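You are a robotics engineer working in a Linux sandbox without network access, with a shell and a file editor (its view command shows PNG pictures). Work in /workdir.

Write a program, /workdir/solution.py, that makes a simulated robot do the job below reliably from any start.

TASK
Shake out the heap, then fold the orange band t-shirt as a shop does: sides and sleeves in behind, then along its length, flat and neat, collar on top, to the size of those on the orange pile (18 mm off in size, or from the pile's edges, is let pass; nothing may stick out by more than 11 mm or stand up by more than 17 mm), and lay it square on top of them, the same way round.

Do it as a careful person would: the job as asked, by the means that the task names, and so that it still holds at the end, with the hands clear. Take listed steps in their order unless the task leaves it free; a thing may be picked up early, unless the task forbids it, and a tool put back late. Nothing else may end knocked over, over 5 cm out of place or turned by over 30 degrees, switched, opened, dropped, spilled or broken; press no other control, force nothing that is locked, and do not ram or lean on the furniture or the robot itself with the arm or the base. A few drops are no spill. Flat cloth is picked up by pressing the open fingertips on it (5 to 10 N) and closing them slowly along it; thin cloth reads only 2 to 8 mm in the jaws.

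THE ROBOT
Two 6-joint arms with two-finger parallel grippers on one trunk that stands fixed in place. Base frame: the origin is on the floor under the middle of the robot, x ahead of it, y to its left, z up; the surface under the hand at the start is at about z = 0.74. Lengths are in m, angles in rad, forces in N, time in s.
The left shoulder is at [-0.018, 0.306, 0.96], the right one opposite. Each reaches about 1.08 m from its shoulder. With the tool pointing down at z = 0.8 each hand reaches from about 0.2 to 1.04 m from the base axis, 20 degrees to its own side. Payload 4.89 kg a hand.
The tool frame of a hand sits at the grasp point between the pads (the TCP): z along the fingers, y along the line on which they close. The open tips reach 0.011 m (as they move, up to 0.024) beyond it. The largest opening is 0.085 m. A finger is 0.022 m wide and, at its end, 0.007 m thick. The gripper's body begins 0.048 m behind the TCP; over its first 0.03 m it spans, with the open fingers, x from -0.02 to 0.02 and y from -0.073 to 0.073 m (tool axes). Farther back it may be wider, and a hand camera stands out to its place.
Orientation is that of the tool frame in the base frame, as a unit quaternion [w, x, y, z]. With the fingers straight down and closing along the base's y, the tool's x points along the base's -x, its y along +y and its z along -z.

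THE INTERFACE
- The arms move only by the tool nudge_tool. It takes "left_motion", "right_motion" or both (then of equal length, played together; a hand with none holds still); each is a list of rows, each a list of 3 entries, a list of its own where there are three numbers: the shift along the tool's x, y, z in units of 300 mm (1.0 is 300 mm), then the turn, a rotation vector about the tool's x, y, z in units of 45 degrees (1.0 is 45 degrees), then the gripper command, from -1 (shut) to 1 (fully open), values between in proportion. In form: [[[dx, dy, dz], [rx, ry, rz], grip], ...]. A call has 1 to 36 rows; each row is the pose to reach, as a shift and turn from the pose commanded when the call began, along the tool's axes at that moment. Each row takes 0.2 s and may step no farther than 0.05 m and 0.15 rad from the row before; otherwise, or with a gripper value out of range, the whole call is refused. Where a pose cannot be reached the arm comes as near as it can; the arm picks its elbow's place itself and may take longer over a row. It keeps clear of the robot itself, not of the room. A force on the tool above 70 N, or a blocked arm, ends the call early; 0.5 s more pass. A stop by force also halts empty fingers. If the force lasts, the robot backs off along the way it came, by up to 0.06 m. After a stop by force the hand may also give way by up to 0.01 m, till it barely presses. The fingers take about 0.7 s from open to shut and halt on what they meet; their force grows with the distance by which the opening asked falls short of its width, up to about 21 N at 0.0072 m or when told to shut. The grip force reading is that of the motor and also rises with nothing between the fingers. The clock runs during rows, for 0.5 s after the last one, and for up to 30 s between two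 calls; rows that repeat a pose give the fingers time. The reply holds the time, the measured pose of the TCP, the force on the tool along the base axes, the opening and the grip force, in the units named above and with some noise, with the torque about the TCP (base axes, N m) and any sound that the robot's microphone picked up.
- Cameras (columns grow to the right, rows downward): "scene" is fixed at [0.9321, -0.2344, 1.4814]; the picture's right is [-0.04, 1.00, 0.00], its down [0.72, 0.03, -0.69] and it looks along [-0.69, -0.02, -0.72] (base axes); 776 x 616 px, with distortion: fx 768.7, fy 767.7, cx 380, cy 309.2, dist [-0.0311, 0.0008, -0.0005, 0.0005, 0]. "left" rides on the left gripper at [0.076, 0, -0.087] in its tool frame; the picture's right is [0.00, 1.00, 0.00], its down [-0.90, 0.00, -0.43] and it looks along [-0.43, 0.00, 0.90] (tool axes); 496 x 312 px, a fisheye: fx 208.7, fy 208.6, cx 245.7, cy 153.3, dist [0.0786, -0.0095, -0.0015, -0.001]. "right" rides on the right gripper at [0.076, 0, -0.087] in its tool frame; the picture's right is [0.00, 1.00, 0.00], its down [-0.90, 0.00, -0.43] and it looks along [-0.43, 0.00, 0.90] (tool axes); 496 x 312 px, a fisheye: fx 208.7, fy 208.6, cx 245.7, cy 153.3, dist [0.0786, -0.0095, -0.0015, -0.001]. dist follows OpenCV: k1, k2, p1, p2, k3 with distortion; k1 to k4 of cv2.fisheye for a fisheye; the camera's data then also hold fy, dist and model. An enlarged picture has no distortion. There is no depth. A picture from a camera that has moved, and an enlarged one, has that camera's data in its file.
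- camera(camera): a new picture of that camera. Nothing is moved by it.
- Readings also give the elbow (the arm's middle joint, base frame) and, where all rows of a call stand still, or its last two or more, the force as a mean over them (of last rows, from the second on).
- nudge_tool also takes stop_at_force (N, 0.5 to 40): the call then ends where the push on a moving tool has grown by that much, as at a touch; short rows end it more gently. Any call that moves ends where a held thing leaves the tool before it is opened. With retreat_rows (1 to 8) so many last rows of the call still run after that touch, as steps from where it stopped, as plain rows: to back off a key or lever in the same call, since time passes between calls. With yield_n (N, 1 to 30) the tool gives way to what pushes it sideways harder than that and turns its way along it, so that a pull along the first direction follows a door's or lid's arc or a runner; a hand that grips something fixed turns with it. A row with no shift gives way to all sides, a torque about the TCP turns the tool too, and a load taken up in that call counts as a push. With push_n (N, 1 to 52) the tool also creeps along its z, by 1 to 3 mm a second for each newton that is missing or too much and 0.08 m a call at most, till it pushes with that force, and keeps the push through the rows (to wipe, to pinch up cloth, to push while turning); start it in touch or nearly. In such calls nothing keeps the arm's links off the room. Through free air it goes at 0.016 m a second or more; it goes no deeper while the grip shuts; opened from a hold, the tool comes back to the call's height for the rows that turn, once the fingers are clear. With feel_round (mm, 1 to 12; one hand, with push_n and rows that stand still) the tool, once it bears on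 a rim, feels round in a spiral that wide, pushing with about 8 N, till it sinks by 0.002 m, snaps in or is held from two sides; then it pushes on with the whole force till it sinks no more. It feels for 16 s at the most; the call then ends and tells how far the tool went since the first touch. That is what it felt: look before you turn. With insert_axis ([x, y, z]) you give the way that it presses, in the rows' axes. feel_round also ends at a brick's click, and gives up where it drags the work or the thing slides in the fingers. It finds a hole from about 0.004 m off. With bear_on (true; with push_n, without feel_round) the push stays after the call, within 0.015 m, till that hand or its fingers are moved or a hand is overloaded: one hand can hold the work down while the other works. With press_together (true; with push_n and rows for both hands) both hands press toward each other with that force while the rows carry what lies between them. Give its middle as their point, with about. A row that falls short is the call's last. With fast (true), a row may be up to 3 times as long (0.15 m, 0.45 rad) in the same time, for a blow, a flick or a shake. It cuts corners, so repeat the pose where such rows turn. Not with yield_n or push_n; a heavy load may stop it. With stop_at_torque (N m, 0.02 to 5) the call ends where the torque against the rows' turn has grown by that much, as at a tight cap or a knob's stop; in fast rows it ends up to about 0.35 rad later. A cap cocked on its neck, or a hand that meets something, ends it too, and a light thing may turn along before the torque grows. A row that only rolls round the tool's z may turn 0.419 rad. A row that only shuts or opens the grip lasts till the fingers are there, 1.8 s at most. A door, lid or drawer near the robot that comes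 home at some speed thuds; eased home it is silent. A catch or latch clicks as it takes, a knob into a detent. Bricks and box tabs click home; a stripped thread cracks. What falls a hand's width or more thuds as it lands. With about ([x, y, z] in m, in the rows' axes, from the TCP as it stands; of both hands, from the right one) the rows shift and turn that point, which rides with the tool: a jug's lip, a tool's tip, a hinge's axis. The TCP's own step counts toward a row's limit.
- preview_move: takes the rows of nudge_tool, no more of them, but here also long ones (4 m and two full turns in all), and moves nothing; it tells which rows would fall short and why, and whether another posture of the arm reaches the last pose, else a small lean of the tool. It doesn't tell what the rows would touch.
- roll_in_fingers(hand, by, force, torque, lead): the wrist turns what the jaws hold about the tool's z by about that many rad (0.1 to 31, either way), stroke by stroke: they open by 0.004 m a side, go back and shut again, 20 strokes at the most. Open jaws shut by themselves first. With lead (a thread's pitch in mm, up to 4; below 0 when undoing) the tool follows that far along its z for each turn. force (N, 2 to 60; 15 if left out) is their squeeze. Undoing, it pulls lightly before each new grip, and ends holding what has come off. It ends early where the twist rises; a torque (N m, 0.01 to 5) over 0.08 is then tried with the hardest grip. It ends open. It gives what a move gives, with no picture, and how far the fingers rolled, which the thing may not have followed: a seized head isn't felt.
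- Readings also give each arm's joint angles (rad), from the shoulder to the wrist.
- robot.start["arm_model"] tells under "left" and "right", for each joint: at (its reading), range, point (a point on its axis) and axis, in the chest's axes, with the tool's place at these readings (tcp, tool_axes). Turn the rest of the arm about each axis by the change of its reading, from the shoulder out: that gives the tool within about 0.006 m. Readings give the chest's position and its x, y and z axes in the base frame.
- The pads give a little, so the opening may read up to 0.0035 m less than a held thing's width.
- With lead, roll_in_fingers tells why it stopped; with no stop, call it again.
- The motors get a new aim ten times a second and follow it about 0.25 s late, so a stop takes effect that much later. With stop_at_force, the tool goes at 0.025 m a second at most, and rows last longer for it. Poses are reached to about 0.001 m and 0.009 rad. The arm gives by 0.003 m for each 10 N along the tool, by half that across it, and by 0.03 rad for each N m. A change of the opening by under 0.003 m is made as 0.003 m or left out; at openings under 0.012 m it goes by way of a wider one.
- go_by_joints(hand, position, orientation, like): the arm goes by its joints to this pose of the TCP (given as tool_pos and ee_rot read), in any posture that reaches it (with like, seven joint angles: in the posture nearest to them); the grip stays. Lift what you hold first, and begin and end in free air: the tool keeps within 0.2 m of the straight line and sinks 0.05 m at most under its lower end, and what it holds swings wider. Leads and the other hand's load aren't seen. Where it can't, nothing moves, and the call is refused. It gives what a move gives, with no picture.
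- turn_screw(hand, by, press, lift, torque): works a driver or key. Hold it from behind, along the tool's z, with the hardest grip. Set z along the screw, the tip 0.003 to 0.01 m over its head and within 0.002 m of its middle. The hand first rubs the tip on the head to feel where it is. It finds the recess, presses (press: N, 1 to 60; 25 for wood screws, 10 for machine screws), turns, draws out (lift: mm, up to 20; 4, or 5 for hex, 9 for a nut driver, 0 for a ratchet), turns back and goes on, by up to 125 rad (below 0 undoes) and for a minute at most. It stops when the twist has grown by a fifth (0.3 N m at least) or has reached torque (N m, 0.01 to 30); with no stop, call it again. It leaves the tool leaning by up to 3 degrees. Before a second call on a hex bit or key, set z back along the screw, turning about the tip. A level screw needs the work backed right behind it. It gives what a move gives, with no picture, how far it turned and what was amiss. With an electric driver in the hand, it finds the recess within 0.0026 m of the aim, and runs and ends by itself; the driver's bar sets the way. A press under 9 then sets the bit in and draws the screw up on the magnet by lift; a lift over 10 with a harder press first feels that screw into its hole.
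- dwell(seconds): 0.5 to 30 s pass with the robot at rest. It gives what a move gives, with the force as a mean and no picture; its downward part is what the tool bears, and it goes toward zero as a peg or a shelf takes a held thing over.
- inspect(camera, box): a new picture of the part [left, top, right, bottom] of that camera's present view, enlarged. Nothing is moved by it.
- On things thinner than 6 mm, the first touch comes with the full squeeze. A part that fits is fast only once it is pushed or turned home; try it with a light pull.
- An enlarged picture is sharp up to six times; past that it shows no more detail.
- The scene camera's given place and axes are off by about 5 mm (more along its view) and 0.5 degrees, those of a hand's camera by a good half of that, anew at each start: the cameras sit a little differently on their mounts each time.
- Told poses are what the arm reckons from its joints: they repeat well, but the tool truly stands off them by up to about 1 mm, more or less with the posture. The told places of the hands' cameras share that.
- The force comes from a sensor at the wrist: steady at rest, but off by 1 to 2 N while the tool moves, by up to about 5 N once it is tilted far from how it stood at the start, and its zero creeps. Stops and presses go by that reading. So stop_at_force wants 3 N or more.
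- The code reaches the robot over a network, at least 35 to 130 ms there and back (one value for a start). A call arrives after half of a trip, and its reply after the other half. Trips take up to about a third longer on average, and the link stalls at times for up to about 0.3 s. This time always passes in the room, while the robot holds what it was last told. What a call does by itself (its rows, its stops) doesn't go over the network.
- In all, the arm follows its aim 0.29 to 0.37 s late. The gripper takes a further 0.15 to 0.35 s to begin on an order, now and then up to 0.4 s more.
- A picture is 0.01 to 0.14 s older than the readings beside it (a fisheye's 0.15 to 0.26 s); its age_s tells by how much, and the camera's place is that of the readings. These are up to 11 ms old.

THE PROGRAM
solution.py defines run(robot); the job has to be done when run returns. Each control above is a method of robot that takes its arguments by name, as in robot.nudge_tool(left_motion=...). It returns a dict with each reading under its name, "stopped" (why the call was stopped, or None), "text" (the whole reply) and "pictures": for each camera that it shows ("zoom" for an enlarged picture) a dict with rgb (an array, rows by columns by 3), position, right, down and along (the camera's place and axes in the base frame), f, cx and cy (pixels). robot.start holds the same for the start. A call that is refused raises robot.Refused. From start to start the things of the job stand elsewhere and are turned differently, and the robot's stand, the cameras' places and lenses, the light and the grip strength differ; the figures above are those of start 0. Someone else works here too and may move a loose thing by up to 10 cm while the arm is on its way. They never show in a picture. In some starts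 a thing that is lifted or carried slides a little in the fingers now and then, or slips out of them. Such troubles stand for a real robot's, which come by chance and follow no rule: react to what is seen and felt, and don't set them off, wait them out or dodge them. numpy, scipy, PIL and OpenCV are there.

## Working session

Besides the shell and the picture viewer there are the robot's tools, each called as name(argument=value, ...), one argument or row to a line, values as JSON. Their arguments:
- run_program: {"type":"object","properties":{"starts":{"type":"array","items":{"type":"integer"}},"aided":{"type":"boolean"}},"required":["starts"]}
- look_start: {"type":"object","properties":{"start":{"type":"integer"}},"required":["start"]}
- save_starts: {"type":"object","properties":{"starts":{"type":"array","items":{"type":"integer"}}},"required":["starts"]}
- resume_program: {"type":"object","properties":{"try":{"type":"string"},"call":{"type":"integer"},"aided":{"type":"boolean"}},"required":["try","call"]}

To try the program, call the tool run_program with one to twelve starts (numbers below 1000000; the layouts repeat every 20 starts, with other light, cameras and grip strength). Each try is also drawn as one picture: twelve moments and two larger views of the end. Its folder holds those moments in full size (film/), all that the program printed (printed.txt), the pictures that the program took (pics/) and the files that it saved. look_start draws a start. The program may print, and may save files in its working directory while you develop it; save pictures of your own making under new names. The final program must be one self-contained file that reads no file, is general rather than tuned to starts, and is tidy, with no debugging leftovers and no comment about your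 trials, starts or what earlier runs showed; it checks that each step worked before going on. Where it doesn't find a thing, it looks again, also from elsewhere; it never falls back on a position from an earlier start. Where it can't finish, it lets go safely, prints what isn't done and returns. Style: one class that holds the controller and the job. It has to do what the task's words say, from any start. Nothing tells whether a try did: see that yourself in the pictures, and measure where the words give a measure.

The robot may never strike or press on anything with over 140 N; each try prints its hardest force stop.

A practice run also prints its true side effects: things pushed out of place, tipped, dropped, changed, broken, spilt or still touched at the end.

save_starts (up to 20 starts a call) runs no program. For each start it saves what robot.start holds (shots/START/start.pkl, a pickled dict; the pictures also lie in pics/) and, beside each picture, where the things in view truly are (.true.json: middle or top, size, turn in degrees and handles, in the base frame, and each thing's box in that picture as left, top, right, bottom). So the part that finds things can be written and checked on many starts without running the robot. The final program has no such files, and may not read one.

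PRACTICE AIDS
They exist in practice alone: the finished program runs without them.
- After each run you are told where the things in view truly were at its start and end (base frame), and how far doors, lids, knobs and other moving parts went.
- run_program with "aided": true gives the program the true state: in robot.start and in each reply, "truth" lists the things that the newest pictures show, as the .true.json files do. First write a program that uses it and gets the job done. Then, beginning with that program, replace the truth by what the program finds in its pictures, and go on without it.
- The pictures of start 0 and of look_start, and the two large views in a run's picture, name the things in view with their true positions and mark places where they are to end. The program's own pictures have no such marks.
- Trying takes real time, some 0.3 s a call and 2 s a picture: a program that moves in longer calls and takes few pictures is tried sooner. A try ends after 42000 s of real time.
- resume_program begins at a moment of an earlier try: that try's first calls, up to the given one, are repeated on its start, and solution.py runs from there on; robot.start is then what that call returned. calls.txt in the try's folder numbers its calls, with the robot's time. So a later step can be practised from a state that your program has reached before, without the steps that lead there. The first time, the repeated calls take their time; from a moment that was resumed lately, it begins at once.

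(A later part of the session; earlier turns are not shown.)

```bash
cd /workdir && sed -n 420,780p dev/main.py
```

```text
def draped_shirt(patch, held):
    """A shirt laid down from two hands lies folded along the line between them.

    Finds the line on the shirt that gives this patch, and so where the points of SHIRT lie; or None.
    """
    middle = np.mean(held, 0)
    frame = Frame(middle, nearest_angle(heading_of(held[0] - held[1]) + 90,
                                        heading_of(patch.points.mean(0) - middle), 180))
    u, v = to_local(frame, patch.rim).T
    low, high = u[v < 0.05].min(initial=0), u[v < 0.05].max(initial=0)
    frame = frame._replace(origin=to_world(frame, ((low + high) / 2, 0)))

    def drawn(*shapes):
        mask = np.zeros((100, 140), np.uint8)
        for shape in shapes:
            cv2.fillPoly(mask, [np.round((shape + (0.35, 0)) / 0.005).astype(np.int32)], 1)
        return mask

    seen, best, found = drawn(to_local(frame, patch.rim)), 0.84, None
    ring = along_line(np.vstack([SHIRT, SHIRT[:1]]), 0.02)
    for a in ring[ring[:, 0] >= 0]:
        for b in ring[np.abs(length(ring - a) - max(0.2, high - low - 0.025)) < 0.05]:
            shape = to_local(Frame((a + b) / 2, heading_of(a - b) - 90), SHIRT) * ((high - low) / length(a - b), 0.92)
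            mask = drawn(shape, shape * (1, -1))
            overlap = np.sum(mask & seen) / np.sum(mask | seen)
            if overlap > best:
                best, found = overlap, to_world(frame, np.column_stack([shape[:, 0], np.abs(shape[:, 1])]))
    return found


def find_hem(patch):
    """The shirt's frame if its hem and lower sides lie open, else None. Wrinkles may narrow it a little."""
    best, frame = 0.68, None
    for heading in range(0, 360, 15):
        axes = frame_axes(Frame(0, heading))
        u, v = axes @ patch.points[::10].T
        hem = np.percentile(v, 1)
        start = Frame((np.median(u[v < hem + 0.2]), hem) @ axes, heading)
        for narrowed in (1, 0.93):
            model = along_line(LOWER_BODY * (narrowed, 1), 0.012)
            found, off = fit(model, patch.rim, start, rounds=2)
            sides = [np.mean(off[(model[:, 0] * side > 0) & (model[:, 1] > 0)] < 0.01) for side in (1, -1)]
            share = np.mean(off < 0.01) * narrowed
            u, v = to_local(found, patch.rim).T
            if share > best and min(sides) > 0.35 and v.min() > -0.025 and np.abs(u[v < 0.1]).max(initial=0) < 0.205:
                best, frame = share, fit(model, patch.rim, found)[0]
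    return frame


def edge_at(patch, frame, outward, across):
    """Where the patch ends toward `outward` ((u, v), along an axis) at this place on the other axis."""
    local = to_local(frame, patch.rim)
    off = np.abs(local @ np.abs(outward[::-1]) - across)
    strip = local[off < off.min() + 0.008]
    return to_world(frame, np.max(strip @ outward) * np.array(outward) + across * np.abs(outward[::-1]))


def sleeve_tip(patch, frame, side):
    local = to_local(frame, patch.rim) * (side, 1)
    reach = np.where(local[:, 1] > 0.22, local[:, 0] + 0.2 * local[:, 1], -1)
    return patch.rim[reach > reach.max() - 0.002].mean(0)


def sleeve_sag(patch, frame, side):
    """The move of its tip that draws a sleeve out flat where it has swung toward the hem."""
    neck = to_local(frame, edge_at(patch, frame, (0, 1), 0)) + (0.056, 0.01)
    rim, tip = (to_local(frame, points) * (side, 1) - neck for points in (patch.rim, sleeve_tip(patch, frame, side)))
    shoulder = max(heading_of(point) for point in rim[(np.abs(length(rim) - 0.16) < 0.004) & (rim[:, 0] > 0)])
    swing = np.clip(min(-30 - heading_of(tip), 2 * (-29 - shoulder)), 0, 15)
    return (length(tip) * direction(heading_of(tip) + swing) - tip) * (side, 1) @ frame_axes(frame)


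def overhang(patch, frame, size):
    """How far the patch passes this box: to the left, to the right, at the collar and at the fold."""
    local = to_local(frame, patch.rim)
    return np.column_stack([local.max(0), -local.min(0)]).ravel() - np.repeat(size, 2) / 2


def flaws(patch, frame):
    """How far the patch is from the flat shirt: at the body and neck, at the sleeves, and sticking out."""
    model, local = outline(), to_local(frame, patch.rim)
    off = cKDTree(local).query(model)[0]
    body = (model[:, 1] < 0.2) | (np.abs(model[:, 0]) < 0.11)
    beyond = max(-cv2.pointPolygonTest(SHIRT.astype(np.float32), (u, v), True) for u, v in local[::3] if v > 0.33 or v < 0.15) \
        if local[:, 1].max() > 0.35 else 1.0
    return np.array([off[body].max(), off[~body].max(), beyond])


def face_up(patch, frame):
    u, v = to_local(frame, patch.printed).T
    return np.sum((np.abs(u) < 0.1) & (v > 0.2) & (v < 0.29)) * MAP_CELL ** 2 > 0.0002


class ShirtFolder:
    """Drives the two arms and does the job."""

    FLAWS = (0.022, 0.066, 0.025)
    SWING = (0.05, -0.52, 0.05)
    HEM_GRIPS = {"left": (90, 0.03, 0.03, 0), "right": (90, 0.03, 0.03, 8)}
    HEM_TWIST = 22
    PULL = 0.14
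    UPPER_HALF = 0.229
    EDGE_GRIPS = {"left": (70, 0.03, 0.032, 27), "right": (90, 0.034, 0.032, 8)}
    HANG_LEAN = 62
    LAY_LEAN = 50
    STEEP = 80
    RUN_IN = -0.005
    FOLD_AT = (0.0, -0.12)

    def __init__(self, robot):
        self.robot = robot
        self.reading = robot.start
        self.aim = {hand: self.measured(hand, WIDE_OPEN) for hand in SIGN}
        self.deadline = time.time() + TIME_ALLOWED
        self.camera_shift = np.zeros(3)
        self.twist = {}           # each hand's yaw, counted from the line between the two
        self.last_held = []       # where the hands last let go
        self.pile = self.pile_rim = self.pile_size = None
        self.shirt = self.frame = None
        self.carried = False      # whether the shirt has been over the pile

    # ------------------------------------------------------------ moving

    def measured(self, hand, gap):
        w, x, y, z = self.reading[hand + "_ee_rot"]
        return Pose(np.array(self.reading[hand + "_tool_pos"], float),
                    Rotation.from_quat([x, y, z, w]).as_matrix(), gap)

    def tip(self, hand):
        return fingertips(self.aim[hand])

    def holds(self, hand):
        return self.aim[hand].gap < 0.01 and self.reading[hand + "_grip_width"] > 0.0006

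    def path(self, stages):
        """The rows for stages of (pace, {hand: pose}); a hand that a stage leaves out stays."""
        rows = [dict(self.aim)]
        for pace, poses in stages:
            for step in steps_between(rows[-1], kept_apart({**rows[-1], **poses}), pace):
                rows += steps_between(rows[-1], kept_apart(step), min(0.145, 2 * pace))
        return rows[1:]

    def motions(self, rows):
        return {hand + "_motion": [row(self.aim[hand], poses[hand]) for poses in rows] for hand in SIGN}

    def move(self, *stages, stop_at_force=None):
        """Goes through the stages. A stop that wasn't asked for is a setback."""
        rows = self.path(stages)
        options = {"stop_at_force": stop_at_force} if stop_at_force else {"fast": True}
        while rows:
            part = rows[:36]
            self.reading = self.robot.nudge_tool(**self.motions(part), **options)
            arrived = [self.note_arrival(hand, pose) for hand, pose in part[-1].items()]
            eased = re.search(r"row (\d+).*left the tool", self.reading["stopped"] or "")
            if all(arrived):
                rows = rows[36:]
            elif stop_at_force:
                return
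            else:
                # Cloth that only settles in the fingers also stops a call.
                done = min(int(eased[1]), len(part)) if eased else 0
                if not done or not all(self.holds(hand) for hand, pose in part[done - 1].items() if pose.gap == 0):
                    raise Setback(self.reading["stopped"] or "a hand could not go all the way")
                rows = self.path([(STEADY, part[done - 1])]) + rows[done:]

    def note_arrival(self, hand, goal):
        """Keeps track of the pose that the robot was last told; tells whether the hand got to its goal."""
        actual = self.measured(hand, goal.gap)
        loaded = length(self.reading[hand + "_wrist_force"]) > 3
        if (self.reading["stopped"] or length(actual.place - goal.place) > 0.015
                or length(turn_between(goal, actual)) > 0.1):
            width = self.reading[hand + "_grip_width"]
            self.aim[hand] = actual._replace(gap=width if width > 0.018 else 0.0)
            return False
        self.aim[hand] = goal if loaded else blend(goal, actual, 0.4)
        return True

    def pair(self, middle, height, heading, span, inward=(0, 0), ahead=(0, 0)):
        """Both hands, shut, on a level line that runs from the right one to the left one.

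        Their fingers lean toward each other by `inward` and square to the line by `ahead`, each (left, right).
        """
        line, poses = direction(heading), {}
        for (hand, sign), toward, square in zip(SIGN.items(), inward, ahead):
            spot = middle + sign * span / 2 * line
            swing, roll = swing_to(hand, spot), 162 - 45 * height
            yaw = np.clip(heading + self.twist[hand], swing - roll, swing + roll)
            poses[hand] = hand_pose(hand, spot, height, yaw, square * direction(heading - 90) - sign * toward * line)
        return poses

    def approach(self, grabs, floor=0.0):
        return [(pace, {hand: pinch_pose(hand, grab, floor + height) for hand, grab in grabs.items()})
                for pace, height in ((QUICK, 0.08), (STEADY, 0.02), (0.02, 0.001))]

    def can_pinch(self, grabs):
        return bool(grabs) and "would fall short" not in self.robot.preview_move(
            **self.motions(self.path(self.approach(grabs))[:36]))["text"]

    def pinch(self, grabs, floor=0.0, least=0.0):
        """One finger presses on the cloth, the other sweeps its edge up against it. Gives the places held."""
        try:
            self.move(*self.approach(grabs, floor))
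            level = {}
            for hand in grabs:
                force = self.reading[hand + "_wrist_force"][2]
                level[hand] = floor + 0.001 + np.clip((force - 7) / 3300, -0.003, 0.01) - 0.001 * (force < 2)
            # The jaws answer later than the arm, so their order runs one row ahead.
            self.move(*[(STEADY, {hand: pinch_pose(hand, grab, level[hand] + 0.00022 * i, min(i / 4, 1))._replace(
                gap=max(0, grab.gap * (3 - i) / 4)) for hand, grab in grabs.items()}) for i in range(7)])
        except Setback as setback:
            raise Missed(str(setback)) from setback
        if not all(self.holds(hand) and self.reading[hand + "_grip_width"] > least for hand in grabs):
            raise Missed("a pinch did not take the cloth")
        return {hand: self.tip(hand)[0] for hand in grabs}

    def pinch_pair(self, grabs):
        """Pinches with both hands. Gives the middle, heading and length of the line between them."""
        held = self.pinch(grabs)
        line = held["left"] - held["right"]
        heading = nearest_angle(heading_of(line), 90)
        self.twist = {hand: grab.yaw - heading for hand, grab in grabs.items()}
        return (held["left"] + held["right"]) / 2, heading, length(line)

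    def let_go(self, onward=None, sweep=0.0, gap=0.045):
        """Opens the shut hands toward the cloth's free edge, strokes that edge down and rises."""
        hands = [hand for hand in SIGN if self.aim[hand].gap < 0.01]
        self.last_held = [self.tip(hand)[0] for hand in hands]

        def poses(shift, rise, opened):
            result = {}
            for hand in hands:
                (spot, height), axes = self.tip(hand), self.aim[hand].axes
                spot = spot + shift * (onward[hand] if onward else 0)
                result[hand] = pose_at(hand, spot, height + rise, axes, opened * gap)._replace(gap=gap)
            return result

        if hands:
            stages = [(STEADY, poses(part * gap / 2, 0.0005 * (i + 1), part)) for i, part in enumerate((0, 0.3, 0.7, 1))]
            self.move(*stages, (0.015, poses(gap / 2 + sweep, 0.003, 1)), (GENTLE, poses(gap / 2 + sweep, 0.03, 1)))

    def hover(self, spot, height=0.53, yaw=0):
        """Brings the right hand's camera over the table and the left hand out of its view."""
        goal = {"left": hand_pose("left", (0.5, 0.2), 0.26, -40, gap=WIDE_OPEN),
                "right": hand_pose("right", spot, height, yaw, gap=WIDE_OPEN)}
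        rise = {}
        for hand, pose in self.aim.items():
            here, level = self.tip(hand)
            if level < 0.12:
                rise[hand] = pose_at(hand, here + 0.04 * unit(goal[hand].place[:2] - here), level + 0.07, pose.axes, pose.gap)
        self.move(*[(QUICK, poses) for poses in (rise, goal) if poses])

    # ------------------------------------------------------------ looking

    def picture(self, middle, radius, height):
        """Map of the plane at this height, from an enlarged picture round this spot."""
        pose = self.measured("right", 0)
        sight = np.array([*middle, TABLE + height]) - pose.place - pose.axes @ CAMERA_PLACE
        x, y, z = CAMERA_AXES @ (sight @ pose.axes)
        column, line = (246, 154) + 215 * np.arctan2(np.hypot(x, y), z) * unit((x, y))
        half = np.clip(215 * np.arctan(radius / length(sight)), 40, 190)
        column, line = np.clip(column, half, 495 - half), np.clip(line, 12, 299)
        tall = min(half, line, 311 - line)
        box = [int(value) for value in (column - half, line - tall, column + half, line + tall)]
        picture = self.robot.inspect(camera="right", box=box)["pictures"]["zoom"]
        return top_view({**picture, "position": picture["position"] + pose.axes @ self.camera_shift}, height)

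    def look_down(self, spot, height, yaw=0, hidden=None):
        """The cloth right under the camera, seen without slant."""
        self.hover(spot + CAMERA_PLACE[0] * direction(yaw), 0.45, yaw)
        patches = cloth_patches(self.picture(spot, 0.24, height), hidden)
        return min(patches, key=lambda patch: length(patch.points.mean(0) - spot), default=None)

    def take_as_pile(self, patch):
        """Notes the pile's place if this patch is a printed rectangle; the print lies at the folded end."""
        if patch is None or len(patch.printed) < 200:
            return False
        _, sides, angle = cv2.minAreaRect(patch.rim.astype(np.float32))
        if area(patch) < 0.86 * sides[0] * sides[1] or not 0.185 < min(sides) <= max(sides) < 0.29:
            return False
        to_collar = heading_of(patch.points.mean(0) - patch.printed.mean(0))
        self.pile, self.pile_size = fit_box(patch.rim, nearest_angle(angle, to_collar, 90))
        self.pile_rim = patch.rim
        return True

    def find_pile(self):
        """Measures the pile from straight above, searching the table if it isn't where it was."""
        hidden = cv2.dilate(filled(self.shirt.rim), disk(0.012)) if self.shirt else None
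        if self.pile and self.take_as_pile(self.look_down(self.pile.origin, 0.03, hidden=hidden)):
            return
        for spot in ((0.52, -0.55),) + VIEWPOINTS:
            self.hover(spot)
            if any(self.take_as_pile(patch) for patch in cloth_patches(self.picture(spot, 0.42, 0.03), hidden)):
                self.take_as_pile(self.look_down(self.pile.origin, 0.03, hidden=hidden))
                return
        raise Setback("the pile was not found")

    def align_camera(self):
        """Seen with the hand turned half round, the pile is off by twice the camera's error."""
        before = self.pile, self.pile_size, self.pile_rim
        self.hover(self.pile.origin, 0.45, -90)
        if self.take_as_pile(self.look_down(self.pile.origin, 0.03, -180)):
            error = (self.pile.origin - before[0].origin) / 2
            if length(error) < 0.015:
                self.camera_shift += (-error[0], error[1], 0)
                before = Frame(before[0].origin + error, before[0].heading), before[1], before[2] + error
        self.pile, self.pile_size, self.pile_rim = before
        self.hover(self.pile.origin, 0.5, -90)

    def look_for_shirt(self, height):
        """The shirt as it lies beside the pile, or None."""
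        hidden = cv2.dilate(filled(self.pile_rim), disk(0.018))
        for spot in VIEWPOINTS:
            self.hover(spot)
            patches = cloth_patches(self.picture(np.subtract(spot, (0.04, 0)), 0.44, height), hidden)
            if patches:
                middle, radius = enclosing(patches[0])
                closer = cloth_patches(self.picture(middle, radius + 0.07, height), hidden)
                return closer[0] if closer and area(closer[0]) > 0.9 * area(patches[0]) else patches[0]
        return None

    def survey(self, height=0.004):
        self.shirt = self.look_for_shirt(height)
        if self.shirt is None and self.carried:
            self.take_off_pile()
            self.shirt = self.look_for_shirt(height)
        self.require(self.shirt, "the shirt was not found")

    def require(self, condition, complaint):
        if not condition:
            raise Setback(complaint)

    def still_holding(self, hands):
        if not all(self.holds(hand) for hand in hands):
            raise Setback("the shirt slipped from the fingers")

    # ------------------------------------------------------------ shaking out

    def shake_by_tip(self):
        """Lifts the shirt by one tip, shakes it and draws it out in a line, its lowest tip last."""
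        tips = corners_of(self.shirt)
        if self.last_held:
            tips.sort(key=lambda tip: -length(tip.place - self.last_held).min())
        else:
            tips.insert(0, loose_end(self.shirt))
        for tip in tips:
            for hand in ("right", "left"):
                grabs = plan_grabs({hand: tip})
                if self.can_pinch(grabs):
                    spot = self.pinch(grabs)[hand]
                    return self.shake_and_draw_out(hand, spot)
        raise Setback("no tip of the shirt is within reach")

    def shake_and_draw_out(self, hand, spot):
        start, end = np.array({"right": ((0.67, -0.02), (0.83, -0.61)), "left": ((0.45, -0.38), (0.88, -0.04))}[hand])
        top = np.array([0.6, -0.26])
        yaw = nearest_angle(heading_of(self.aim[hand].axes[:, 1]) - 90, swing_to(hand, top))

        def stage(pace, place, height):
            return pace, {hand: hand_pose(hand, place, height, yaw)}
```

```bash
cd /workdir && sed -n 780,1112p dev/main.py
```

```text
        height = self.tip(hand)[1]
        shakes = [stage(0.14, top + (0.05, 0), 0.58), stage(0.14, top - (0.05, 0), 0.62)] * 2
        self.move(stage(GENTLE, spot, height + 0.028), stage(QUICK, (top + spot) / 2, max(0.35, height)),
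                  stage(QUICK, top, 0.62), *shakes, stage(STEADY, top, 0.62))
        self.still_holding([hand])
        self.move(stage(STEADY, start, 0.61), stage(BRISK, 0.4 * start + 0.6 * end, 0.2), stage(STEADY, end, 0.02))
        self.let_go()

    def take_two(self, ways_round, to_heading, way=None):
        """Pinches the first of these pairs of tips (left, right) that the arms can take, if any."""
        for pair in ways_round:
            heading = nearest_angle(heading_of(pair[0].place - pair[1].place), 90)
            if abs(heading - 90) < 115:
                grabs = plan_grabs(dict(zip(SIGN, pair)), to_heading - heading, way)
                if self.can_pinch(grabs):
                    return self.pinch_pair(grabs)
        return None

    def hang(self, held, over, height, to_heading, most):
        """Lifts what both hands hold till it hangs free, turning their line, and pulls it taut. Gives its span."""
        middle, heading, span = held
        parts = np.linspace(0, 1, 4 + int(abs(to_heading - heading) / 60))[1:]
        self.move((GENTLE, self.pair(middle, 0.03, heading, span)),
                  *[(BRISK, self.pair(middle + part * (over - middle), height * part ** 0.6,
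                                      heading + part * (to_heading - heading), span)) for part in parts])
        self.still_holding(SIGN)
        self.move((0.01, self.pair(over, height, to_heading, max(most, span + 0.01))), stop_at_force=3)
        self.still_holding(SIGN)
        return length(self.tip("left")[0] - self.tip("right")[0]) - 0.008

    def lay_away(self, span):
        """Shakes what hangs from both hands and lays it out by drawing it away from the robot."""
        def stage(pace, x, height):
            return pace, self.pair(np.array([x, -0.28]), height, 75, span)

        drop = 0.35 if span > 0.47 else 0.46
        self.move(stage(QUICK, 0.53, 0.48), stage(QUICK, 0.43, 0.5), stage(STEADY, 0.36, 0.5),
                  stage(0.07, max(0.36, 0.75 - drop), drop + 0.01), stage(0.07, 0.76, 0.05), stage(GENTLE, 0.82, 0.008))
        self.still_holding(SIGN)
        self.let_go()

    def lay_by_tips(self, tips):
        """Stretches the shirt between two tips and lays it down again; tells whether it could."""
        pair = sorted(tips, key=lambda tip: -tip.place @ direction(75))
        held = self.take_two([pair, pair[::-1]], 75)
        if held:
            self.lay_away(self.hang(held, np.array([0.47, -0.28]), 0.5, 75, 0.6))
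        return bool(held)

    def working_frame(self):
        """Where the shirt is folded: the collar to the right, clear of the pile."""
        tree = cKDTree(self.pile_rim)
        frames = [Frame(np.array([x, -0.02]), -90.0) for x in np.arange(0.67, 0.705, 0.01)]
        return max(frames, key=lambda frame: min(0.04, tree.query(to_world(frame, outline()))[0].min()))

    def lay_by_hem(self, tips, turn_over):
        """Hangs the shirt from its hem corners and lays it out at the working place; tells whether it could."""
        square = heading_of(tips[0].place - tips[1].place) + 90
        way = direction(nearest_angle(square, heading_of(tips[0].outward + tips[1].outward), 180))
        pair = tips if (direction(square) @ way < 0) != turn_over else tips[::-1]
        held = self.take_two([pair, pair[::-1]], 180, way)
        if not held:
            return False
        x, y = self.working_frame().origin - (0, 0.02)
        span = self.hang(held, np.array([x - 0.03, -0.22]), 0.52, 130, 0.42)
        if not 0.26 < span < 0.38:
            self.lay_away(span)
            return True

        # The left tool lies down to pass under the right arm, whose tool leans outward to lift its elbow.
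        def stage(pace, place, height, left, right):
            return pace, self.pair(np.array([x, place]), height, 180, span, (0, -right), (-left, right / 2))

        out, far, back = self.SWING
        far = max(far, SHOULDER["left"][1] - np.sqrt(1.03 ** 2 - (x - span / 2 - SHOULDER["left"][0]) ** 2))
        self.move((BRISK, self.pair(np.array([x - 0.015, -0.2]), 0.51, 155, span, (0, -10), (-10, 0))),
                  stage(BRISK, -0.2, 0.5, 40, 30), stage(out, far, 0.485, 80, 36), stage(back, -0.3, 0.25, 45, 20),
                  stage(back, y - 0.06, 0.045, 8, 4), stage(GENTLE, y, 0.006, 0, 0))
        self.still_holding(SIGN)
        self.let_go({hand: direction(90) for hand in SIGN}, 0.008)
        return True

    def regrip(self):
        """Takes the shirt by the best two tips that lie open: hem, sleeves, or else the farthest apart."""
        tips = corners_of(self.shirt)
        shape = draped_shirt(self.shirt, self.last_held) if len(self.last_held) == 2 else None
        if self.frame:
            shape = to_world(self.frame, SHIRT)
        if shape is not None:
            hem = nearest_tips(tips, shape[[0, -1]], 0.05)
            if hem and 0.24 < length(hem[0].place - hem[1].place) < 0.38 and self.lay_by_hem(
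                    hem, bool(self.frame) and face_up(self.shirt, self.frame)):
                return True
            sleeves = nearest_tips(tips, shape[[3, -4]], 0.11)
            if sleeves and length(sleeves[0].place - sleeves[1].place) > 0.43 and self.lay_by_tips(sleeves):
                return True
        if len(self.last_held) == 2 and area(self.shirt) < 0.08:
            return False
        pairs = [(a, b) for i, a in enumerate(tips) for b in tips[:i] if length(a.place - b.place) > 0.4
                 and not all(any(length(tip.place - spot) < 0.09 for spot in self.last_held) for tip in (a, b))]
        pairs.sort(key=lambda pair: -length(pair[0].place - pair[1].place))
        return any(self.lay_by_tips(pair) for pair in pairs[:3])

    def lies_ready(self):
        if not self.frame or face_up(self.shirt, self.frame):
            return False
        astray = length(to_local(self.working_frame(), to_world(self.frame, SHIRT)) - SHIRT).max()
        return astray < 0.07 and np.all(flaws(self.shirt, self.frame) < self.FLAWS)

    def spread_out(self):
        """Regrips the shirt till it lies flat and face down at the working place."""
        regrips = 0
        for _ in range(16):
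            self.frame = find_hem(self.shirt) if area(self.shirt) > 0.09 else None
            if self.lies_ready():
                return
            if regrips < 6 and self.regrip():
                regrips += 1
            else:
                self.shake_by_tip()
                regrips = 0
            self.survey()
        raise Setback("the shirt did not come to lie flat")

    # ------------------------------------------------------------ folding

    def fold_side(self, side, folded):
        """Folds one side with its sleeve onto the back, where the sides named in `folded` lie already."""
        self.frame, _ = fit(outline(folded), self.shirt.rim, self.frame)
        crease = to_world(self.frame, SIDE_FOLD * (side, 1))
        outward = direction(heading_of(crease[1] - crease[0]) + side * 90)
        edges = edge_at(self.shirt, self.frame, (side, 0), 0.018), sleeve_tip(self.shirt, self.frame, side)
        grabs = {hand: grab_at(hand, edge, outward, 0.024) for hand, edge in zip(SIGN, edges)}
        held = self.pinch(grabs)
        sag = sleeve_sag(self.shirt, self.frame, side)
        held["right"] = held["right"] + sag
        parts = np.linspace(0, 1, 12)[int(length(sag) < 0.01):]
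        self.move(*page_turn(grabs, held, crease[0], outward, {"left": 0.011, "right": 0.015 + 0.003 * len(folded)},
                             dict.fromkeys(SIGN, (5, 15, 30)), parts, 0.006))
        self.still_holding(SIGN)
        self.let_go({hand: -outward for hand in SIGN}, 0.02)
        self.survey(0.006)
        self.check_sides(folded + (side,))

    def check_sides(self, folded):
        model = outline(folded)
        self.frame, off = fit(model, self.shirt.rim, self.frame)
        crooked = max(abs(side * to_local(self.frame, edge_at(self.shirt, self.frame, (side, 0), v))[0] - half_width(v))
                      for side in folded for v in np.arange(0.03, 0.42, 0.03))
        self.require(crooked < 0.014, "a side fold is not straight")
        self.require(off[model[:, 1] > 0.455].max() < 0.025, "the collar does not lie flat")

    def pat(self, frame, spots, yaw, gap, level, clear):
        """Presses the cloth down to this level with both fingertips, at these places of the frame."""
        def stage(pace, spot, height):
            return pace, {"right": hand_pose("right", to_world(frame, spot), height, frame.heading + yaw, gap=gap)}

        self.move(stage(QUICK, spots[0], level + 0.06),
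                  *[stage(BRISK, spot, level + rise) for spot in spots for rise in (clear, 0.006, 0, 0, clear)])

    def crease_sides(self):
        """Presses the two side folds flat, so that they stay shut."""
        spots = [to_local(self.frame, edge_at(self.shirt, self.frame, (side, 0), v)) - (side * 0.009, 0)
                 for side in (1, -1) for v in np.linspace(0.028, 0.424, 7)[::side]]
        self.pat(self.frame, spots, 90, 0.026, 0.002, 0.035)
        self.survey(0.005)

    def corner_grabs(self, frame, grips, step, turn):
        """Pinches of the near end of the frame by its two corners: (skew, inset, depth, lean) for each."""
        grabs = {}
        for hand, sign in SIGN.items():
            skew, inset, depth, lean = grips[hand]
            end = to_local(frame, edge_at(self.shirt, frame, (0, -1), -sign * (0.105 - inset)))[1]
            side = to_local(frame, edge_at(self.shirt, frame, (-sign, 0), end + 0.03))[0]
            heading = frame.heading - sign * (90 + skew)
            anchor, bite = to_world(frame, (side + sign * inset, end + depth)), depth / np.sin(np.radians(skew))
            grabs[hand] = grab_at(hand, anchor + bite * direction(heading), direction(heading), bite,
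                                  lean * direction(heading - sign * 90), step, turn - sign * 2 * (90 - skew))
        return grabs

    def follow_collar(self, hem):
        """Where the collar of the strip has got to, now that its hem was drawn to this place."""
        local = to_local(self.frame, self.shirt.rim)
        upper, frame = local[local[:, 1] > 0.33], self.frame._replace(origin=hem)
        seen = cloth_patches(self.picture(to_world(frame, (0, 0.38)), 0.2, 0.005))
        if seen:
            found, off = fit(upper, np.vstack([patch.rim for patch in seen]), frame)
            if np.percentile(off, 70) < 0.005:
                frame = found
        return to_world(frame, (0, upper[:, 1].max()))

    def fold_length(self):
        """Draws the strip toward the left hand by its hem and folds that over the collar."""
        self.frame, _ = fit(outline((1, -1)), self.shirt.rim, self.frame)
        grabs, back = self.corner_grabs(self.frame, self.HEM_GRIPS, 0.006, 0), -direction(self.frame.heading)

        # There is room for the right hand only once the left one has leaned aside.
        held = self.pinch({"left": grabs["left"]})
        grabs["left"] = grabs["left"]._replace(lean=self.HEM_TWIST * direction(self.frame.heading + 90))
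        self.move((STEADY, {"left": held_pose("left", grabs["left"], held["left"], 0.003, np.eye(3), 15)}))
        held.update(self.pinch({"right": grabs["right"]}))

        def turning(shift, line, outward, parts):
            return page_turn(grabs, {hand: spot + shift * back for hand, spot in held.items()}, line, outward,
                             dict.fromkeys(SIGN, 0.012), {"left": (22, 25, 20), "right": (15, 15, 20)}, parts, 0.016)

        hem, parts = self.frame.origin + self.PULL * back, np.linspace(0, 1, 15)
        self.move(*turning(0.015, hem, back, [0]), *turning(self.PULL, hem - 0.245 * back, back, parts[:8]))
        self.still_holding(SIGN)
        collar = self.follow_collar(hem)
        outward = unit(hem - collar)
        self.move(*turning(self.PULL, collar + self.UPPER_HALF * outward, outward, parts[8:]))
        self.still_holding(SIGN)
        self.let_go({hand: -outward for hand in SIGN}, 0.01)
        self.survey(0.012)
        self.frame, size = fit_box(self.shirt.rim, heading_of(-outward))
        self.require(np.abs(size - (0.203, 0.247)).max() < 0.018, "the folded shirt is not the size of the pile")

    # ------------------------------------------------------------ stacking

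    def stack(self):
        """Lifts the shirt by its fold and lays it over, collar up, on the pile."""
        self.find_pile()
        frame, size = fit_box(self.shirt.rim, self.frame.heading)
        back, spin = -direction(frame.heading), nearest_angle(self.pile.heading - frame.heading - 180, 0)
        grabs = self.corner_grabs(frame, self.EDGE_GRIPS, 0.007, spin)
        self.hover(VIEWPOINTS[0], 0.3)
        held = self.pinch(grabs, least=0.004)
        self.carried = True
        middle = (held["left"] + held["right"]) / 2
        u, v = to_local(frame, middle)
        goal, drop, low = to_world(self.pile, np.add(self.FOLD_AT, (-u, v + size[1] / 2))), size[1] / 2 - v, PILE_TOP + 0.003
        laid = yawed(spin) @ leaned(180 * back)

        def stage(spot, height, turn, *leans):
            arms = {hand: turn @ (*(held[hand] - middle), 0) for hand in SIGN}
            return GENTLE, {hand: held_pose(hand, grabs[hand], spot + arm[:2], height + arm[2], turn, lean)
                            for (hand, arm), lean in zip(arms.items(), leans)}

        def laying(slant, ahead, height, steepness, lean):
            """The shirt rises from the pile along a line that is slanted to bring the left hand within reach."""
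            way = direction(self.pile.heading + slant)
            return stage(goal + ahead * way, low + height, leaned(-steepness * way) @ laid, lean, 25)

        for slant in range(0, 32, 2):
            hanging = drop * np.cos(np.radians(slant)) + size[0] / 2 * np.sin(np.radians(slant))
            first = (slant, hanging + self.RUN_IN, hanging + 0.03, self.STEEP, self.HANG_LEAN)
            if stretch("left", laying(*first)[1]["left"]) < MOST_STRETCH:
                break
        start, over = middle - 0.8 * drop * back, goal + first[1] * direction(self.pile.heading + slant)
        self.move(stage(middle - 0.01 * back, 0.025, leaned(15 * back), 25, 18),
                  stage(middle - 0.3 * drop * back, 0.55 * drop, leaned(65 * back), 30, 15),
                  stage(start, drop + 0.02, leaned(90 * back), 30, 12),
                  *[stage(start + part * (over - start), low + hanging + 0.035,
                          yawed(part * (spin + slant)) @ leaned(90 * back), *leans)
                    for part, *leans in ((0.25, 30, 12), (0.5, 40, 15), (0.75, 55, 35))],
                  laying(*first))
        self.still_holding(SIGN)
        self.move(laying(slant, hanging + self.RUN_IN - 0.015, hanging - 0.005, self.STEEP, self.HANG_LEAN),
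                  laying(slant, 0.45 * hanging + self.RUN_IN / 2, 0.55 * hanging, 60, self.HANG_LEAN),
                  laying(slant, 0.12 * hanging, 0.2 * hanging, 30, self.LAY_LEAN),
                  laying(slant, 0, 0, 0, self.LAY_LEAN))
        self.still_holding(SIGN)
        self.let_go({hand: (laid @ (*grab.outward, 0))[:2] for hand, grab in grabs.items()}, 0.008)
        self.shirt = self.look_down(self.pile.origin, 0.05)

    def smooth(self):
        """Presses the shirt on the pile flat, along its fold first."""
        spots = [(u, -0.102) for u in (0.022, -0.018, -0.044, 0.044)]
        spots += [(0.04 * side, v) for side in (1, -1) for v in (-0.05, 0.01, 0.07)[::side]]
        self.pat(self.pile, spots, 0, WIDE_OPEN, PILE_TOP + 0.009, 0.04)
        self.shirt = self.look_down(self.pile.origin, 0.05)

    def tuck_in(self, side):
        """Pushes what bulges most on this side of the pile back over it."""
        local = to_local(self.pile, self.shirt.rim) * (side, 1)
        reach = local[:, 0].max()
        v = np.clip(local[local[:, 0] > reach - 0.005, 1].mean(), -0.08, 0.08)

        def stage(pace, u, height):
            return pace, {"right": hand_pose("right", to_world(self.pile, (side * (u + 0.011), v)), height,
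                                             nearest_angle(self.pile.heading + 90, 0, 180), gap=0.04)}

        edge, low = self.pile_size[0] / 2 + 0.001, PILE_TOP - 0.006
        self.move(stage(QUICK, reach + 0.008, 0.1), stage(STEADY, reach + 0.008, low), stage(0.01, edge, low),
                  stage(0.01, edge, low), stage(GENTLE, edge + 0.015, low), stage(STEADY, edge + 0.02, 0.1))
        self.shirt = self.look_down(self.pile.origin, 0.05)

    def take_off_pile(self):
        """Picks the shirt off the pile by its chest and draws it out on the table."""
        grab = grab_at("right", to_world(self.pile, (0.017, 0.03)), direction(self.pile.heading + 90), 0.034)
        self.shake_and_draw_out("right", self.pinch({"right": grab}, PILE_TOP + 0.008)["right"])

    # ------------------------------------------------------------ the job

    def put_down(self):
        """Gets the shirt back onto the table from wherever a step broke off."""
        holding = [hand for hand in SIGN if self.holds(hand)]
        if not holding or max(self.tip(hand)[1] for hand in holding) < 0.04:
            return self.let_go()
        keep, other = ("right", "left") if "right" in holding else ("left", "right")
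        pose = self.aim[other]._replace(gap=WIDE_OPEN)
        self.move((STEADY, {other: pose}), (STEADY, {other: pose._replace(place=pose.place + (0, 0, 0.05))}),
                  (QUICK, {other: hand_pose(other, (0.5, 0.3 if other == "left" else -0.72), 0.35, 0, gap=WIDE_OPEN)}))
        self.shake_and_draw_out(keep, self.tip(keep)[0])

    def run(self):
        self.find_pile()
        self.align_camera()
        self.survey()
        steps = [self.spread_out, lambda: self.fold_side(1, ()), lambda: self.fold_side(-1, (1,)),
                 self.crease_sides, self.fold_length, self.stack, self.smooth]
        done, troubles, trouble = 0, 0, None
        while done < len(steps) and troubles < 12 and time.time() < self.deadline:
            try:
                if trouble:
                    self.put_down()
                    self.survey()
                trouble = None
                steps[done]()
                done += 1
            except Setback as setback:
                print("Setback:", setback)
                trouble, troubles = setback, troubles + 1
                if not isinstance(setback, Missed):
                    done = 0
        if done < len(steps):
            print("The shirt is not folded on the pile.")


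def run(robot):
    ShirtFolder(robot).run()
```

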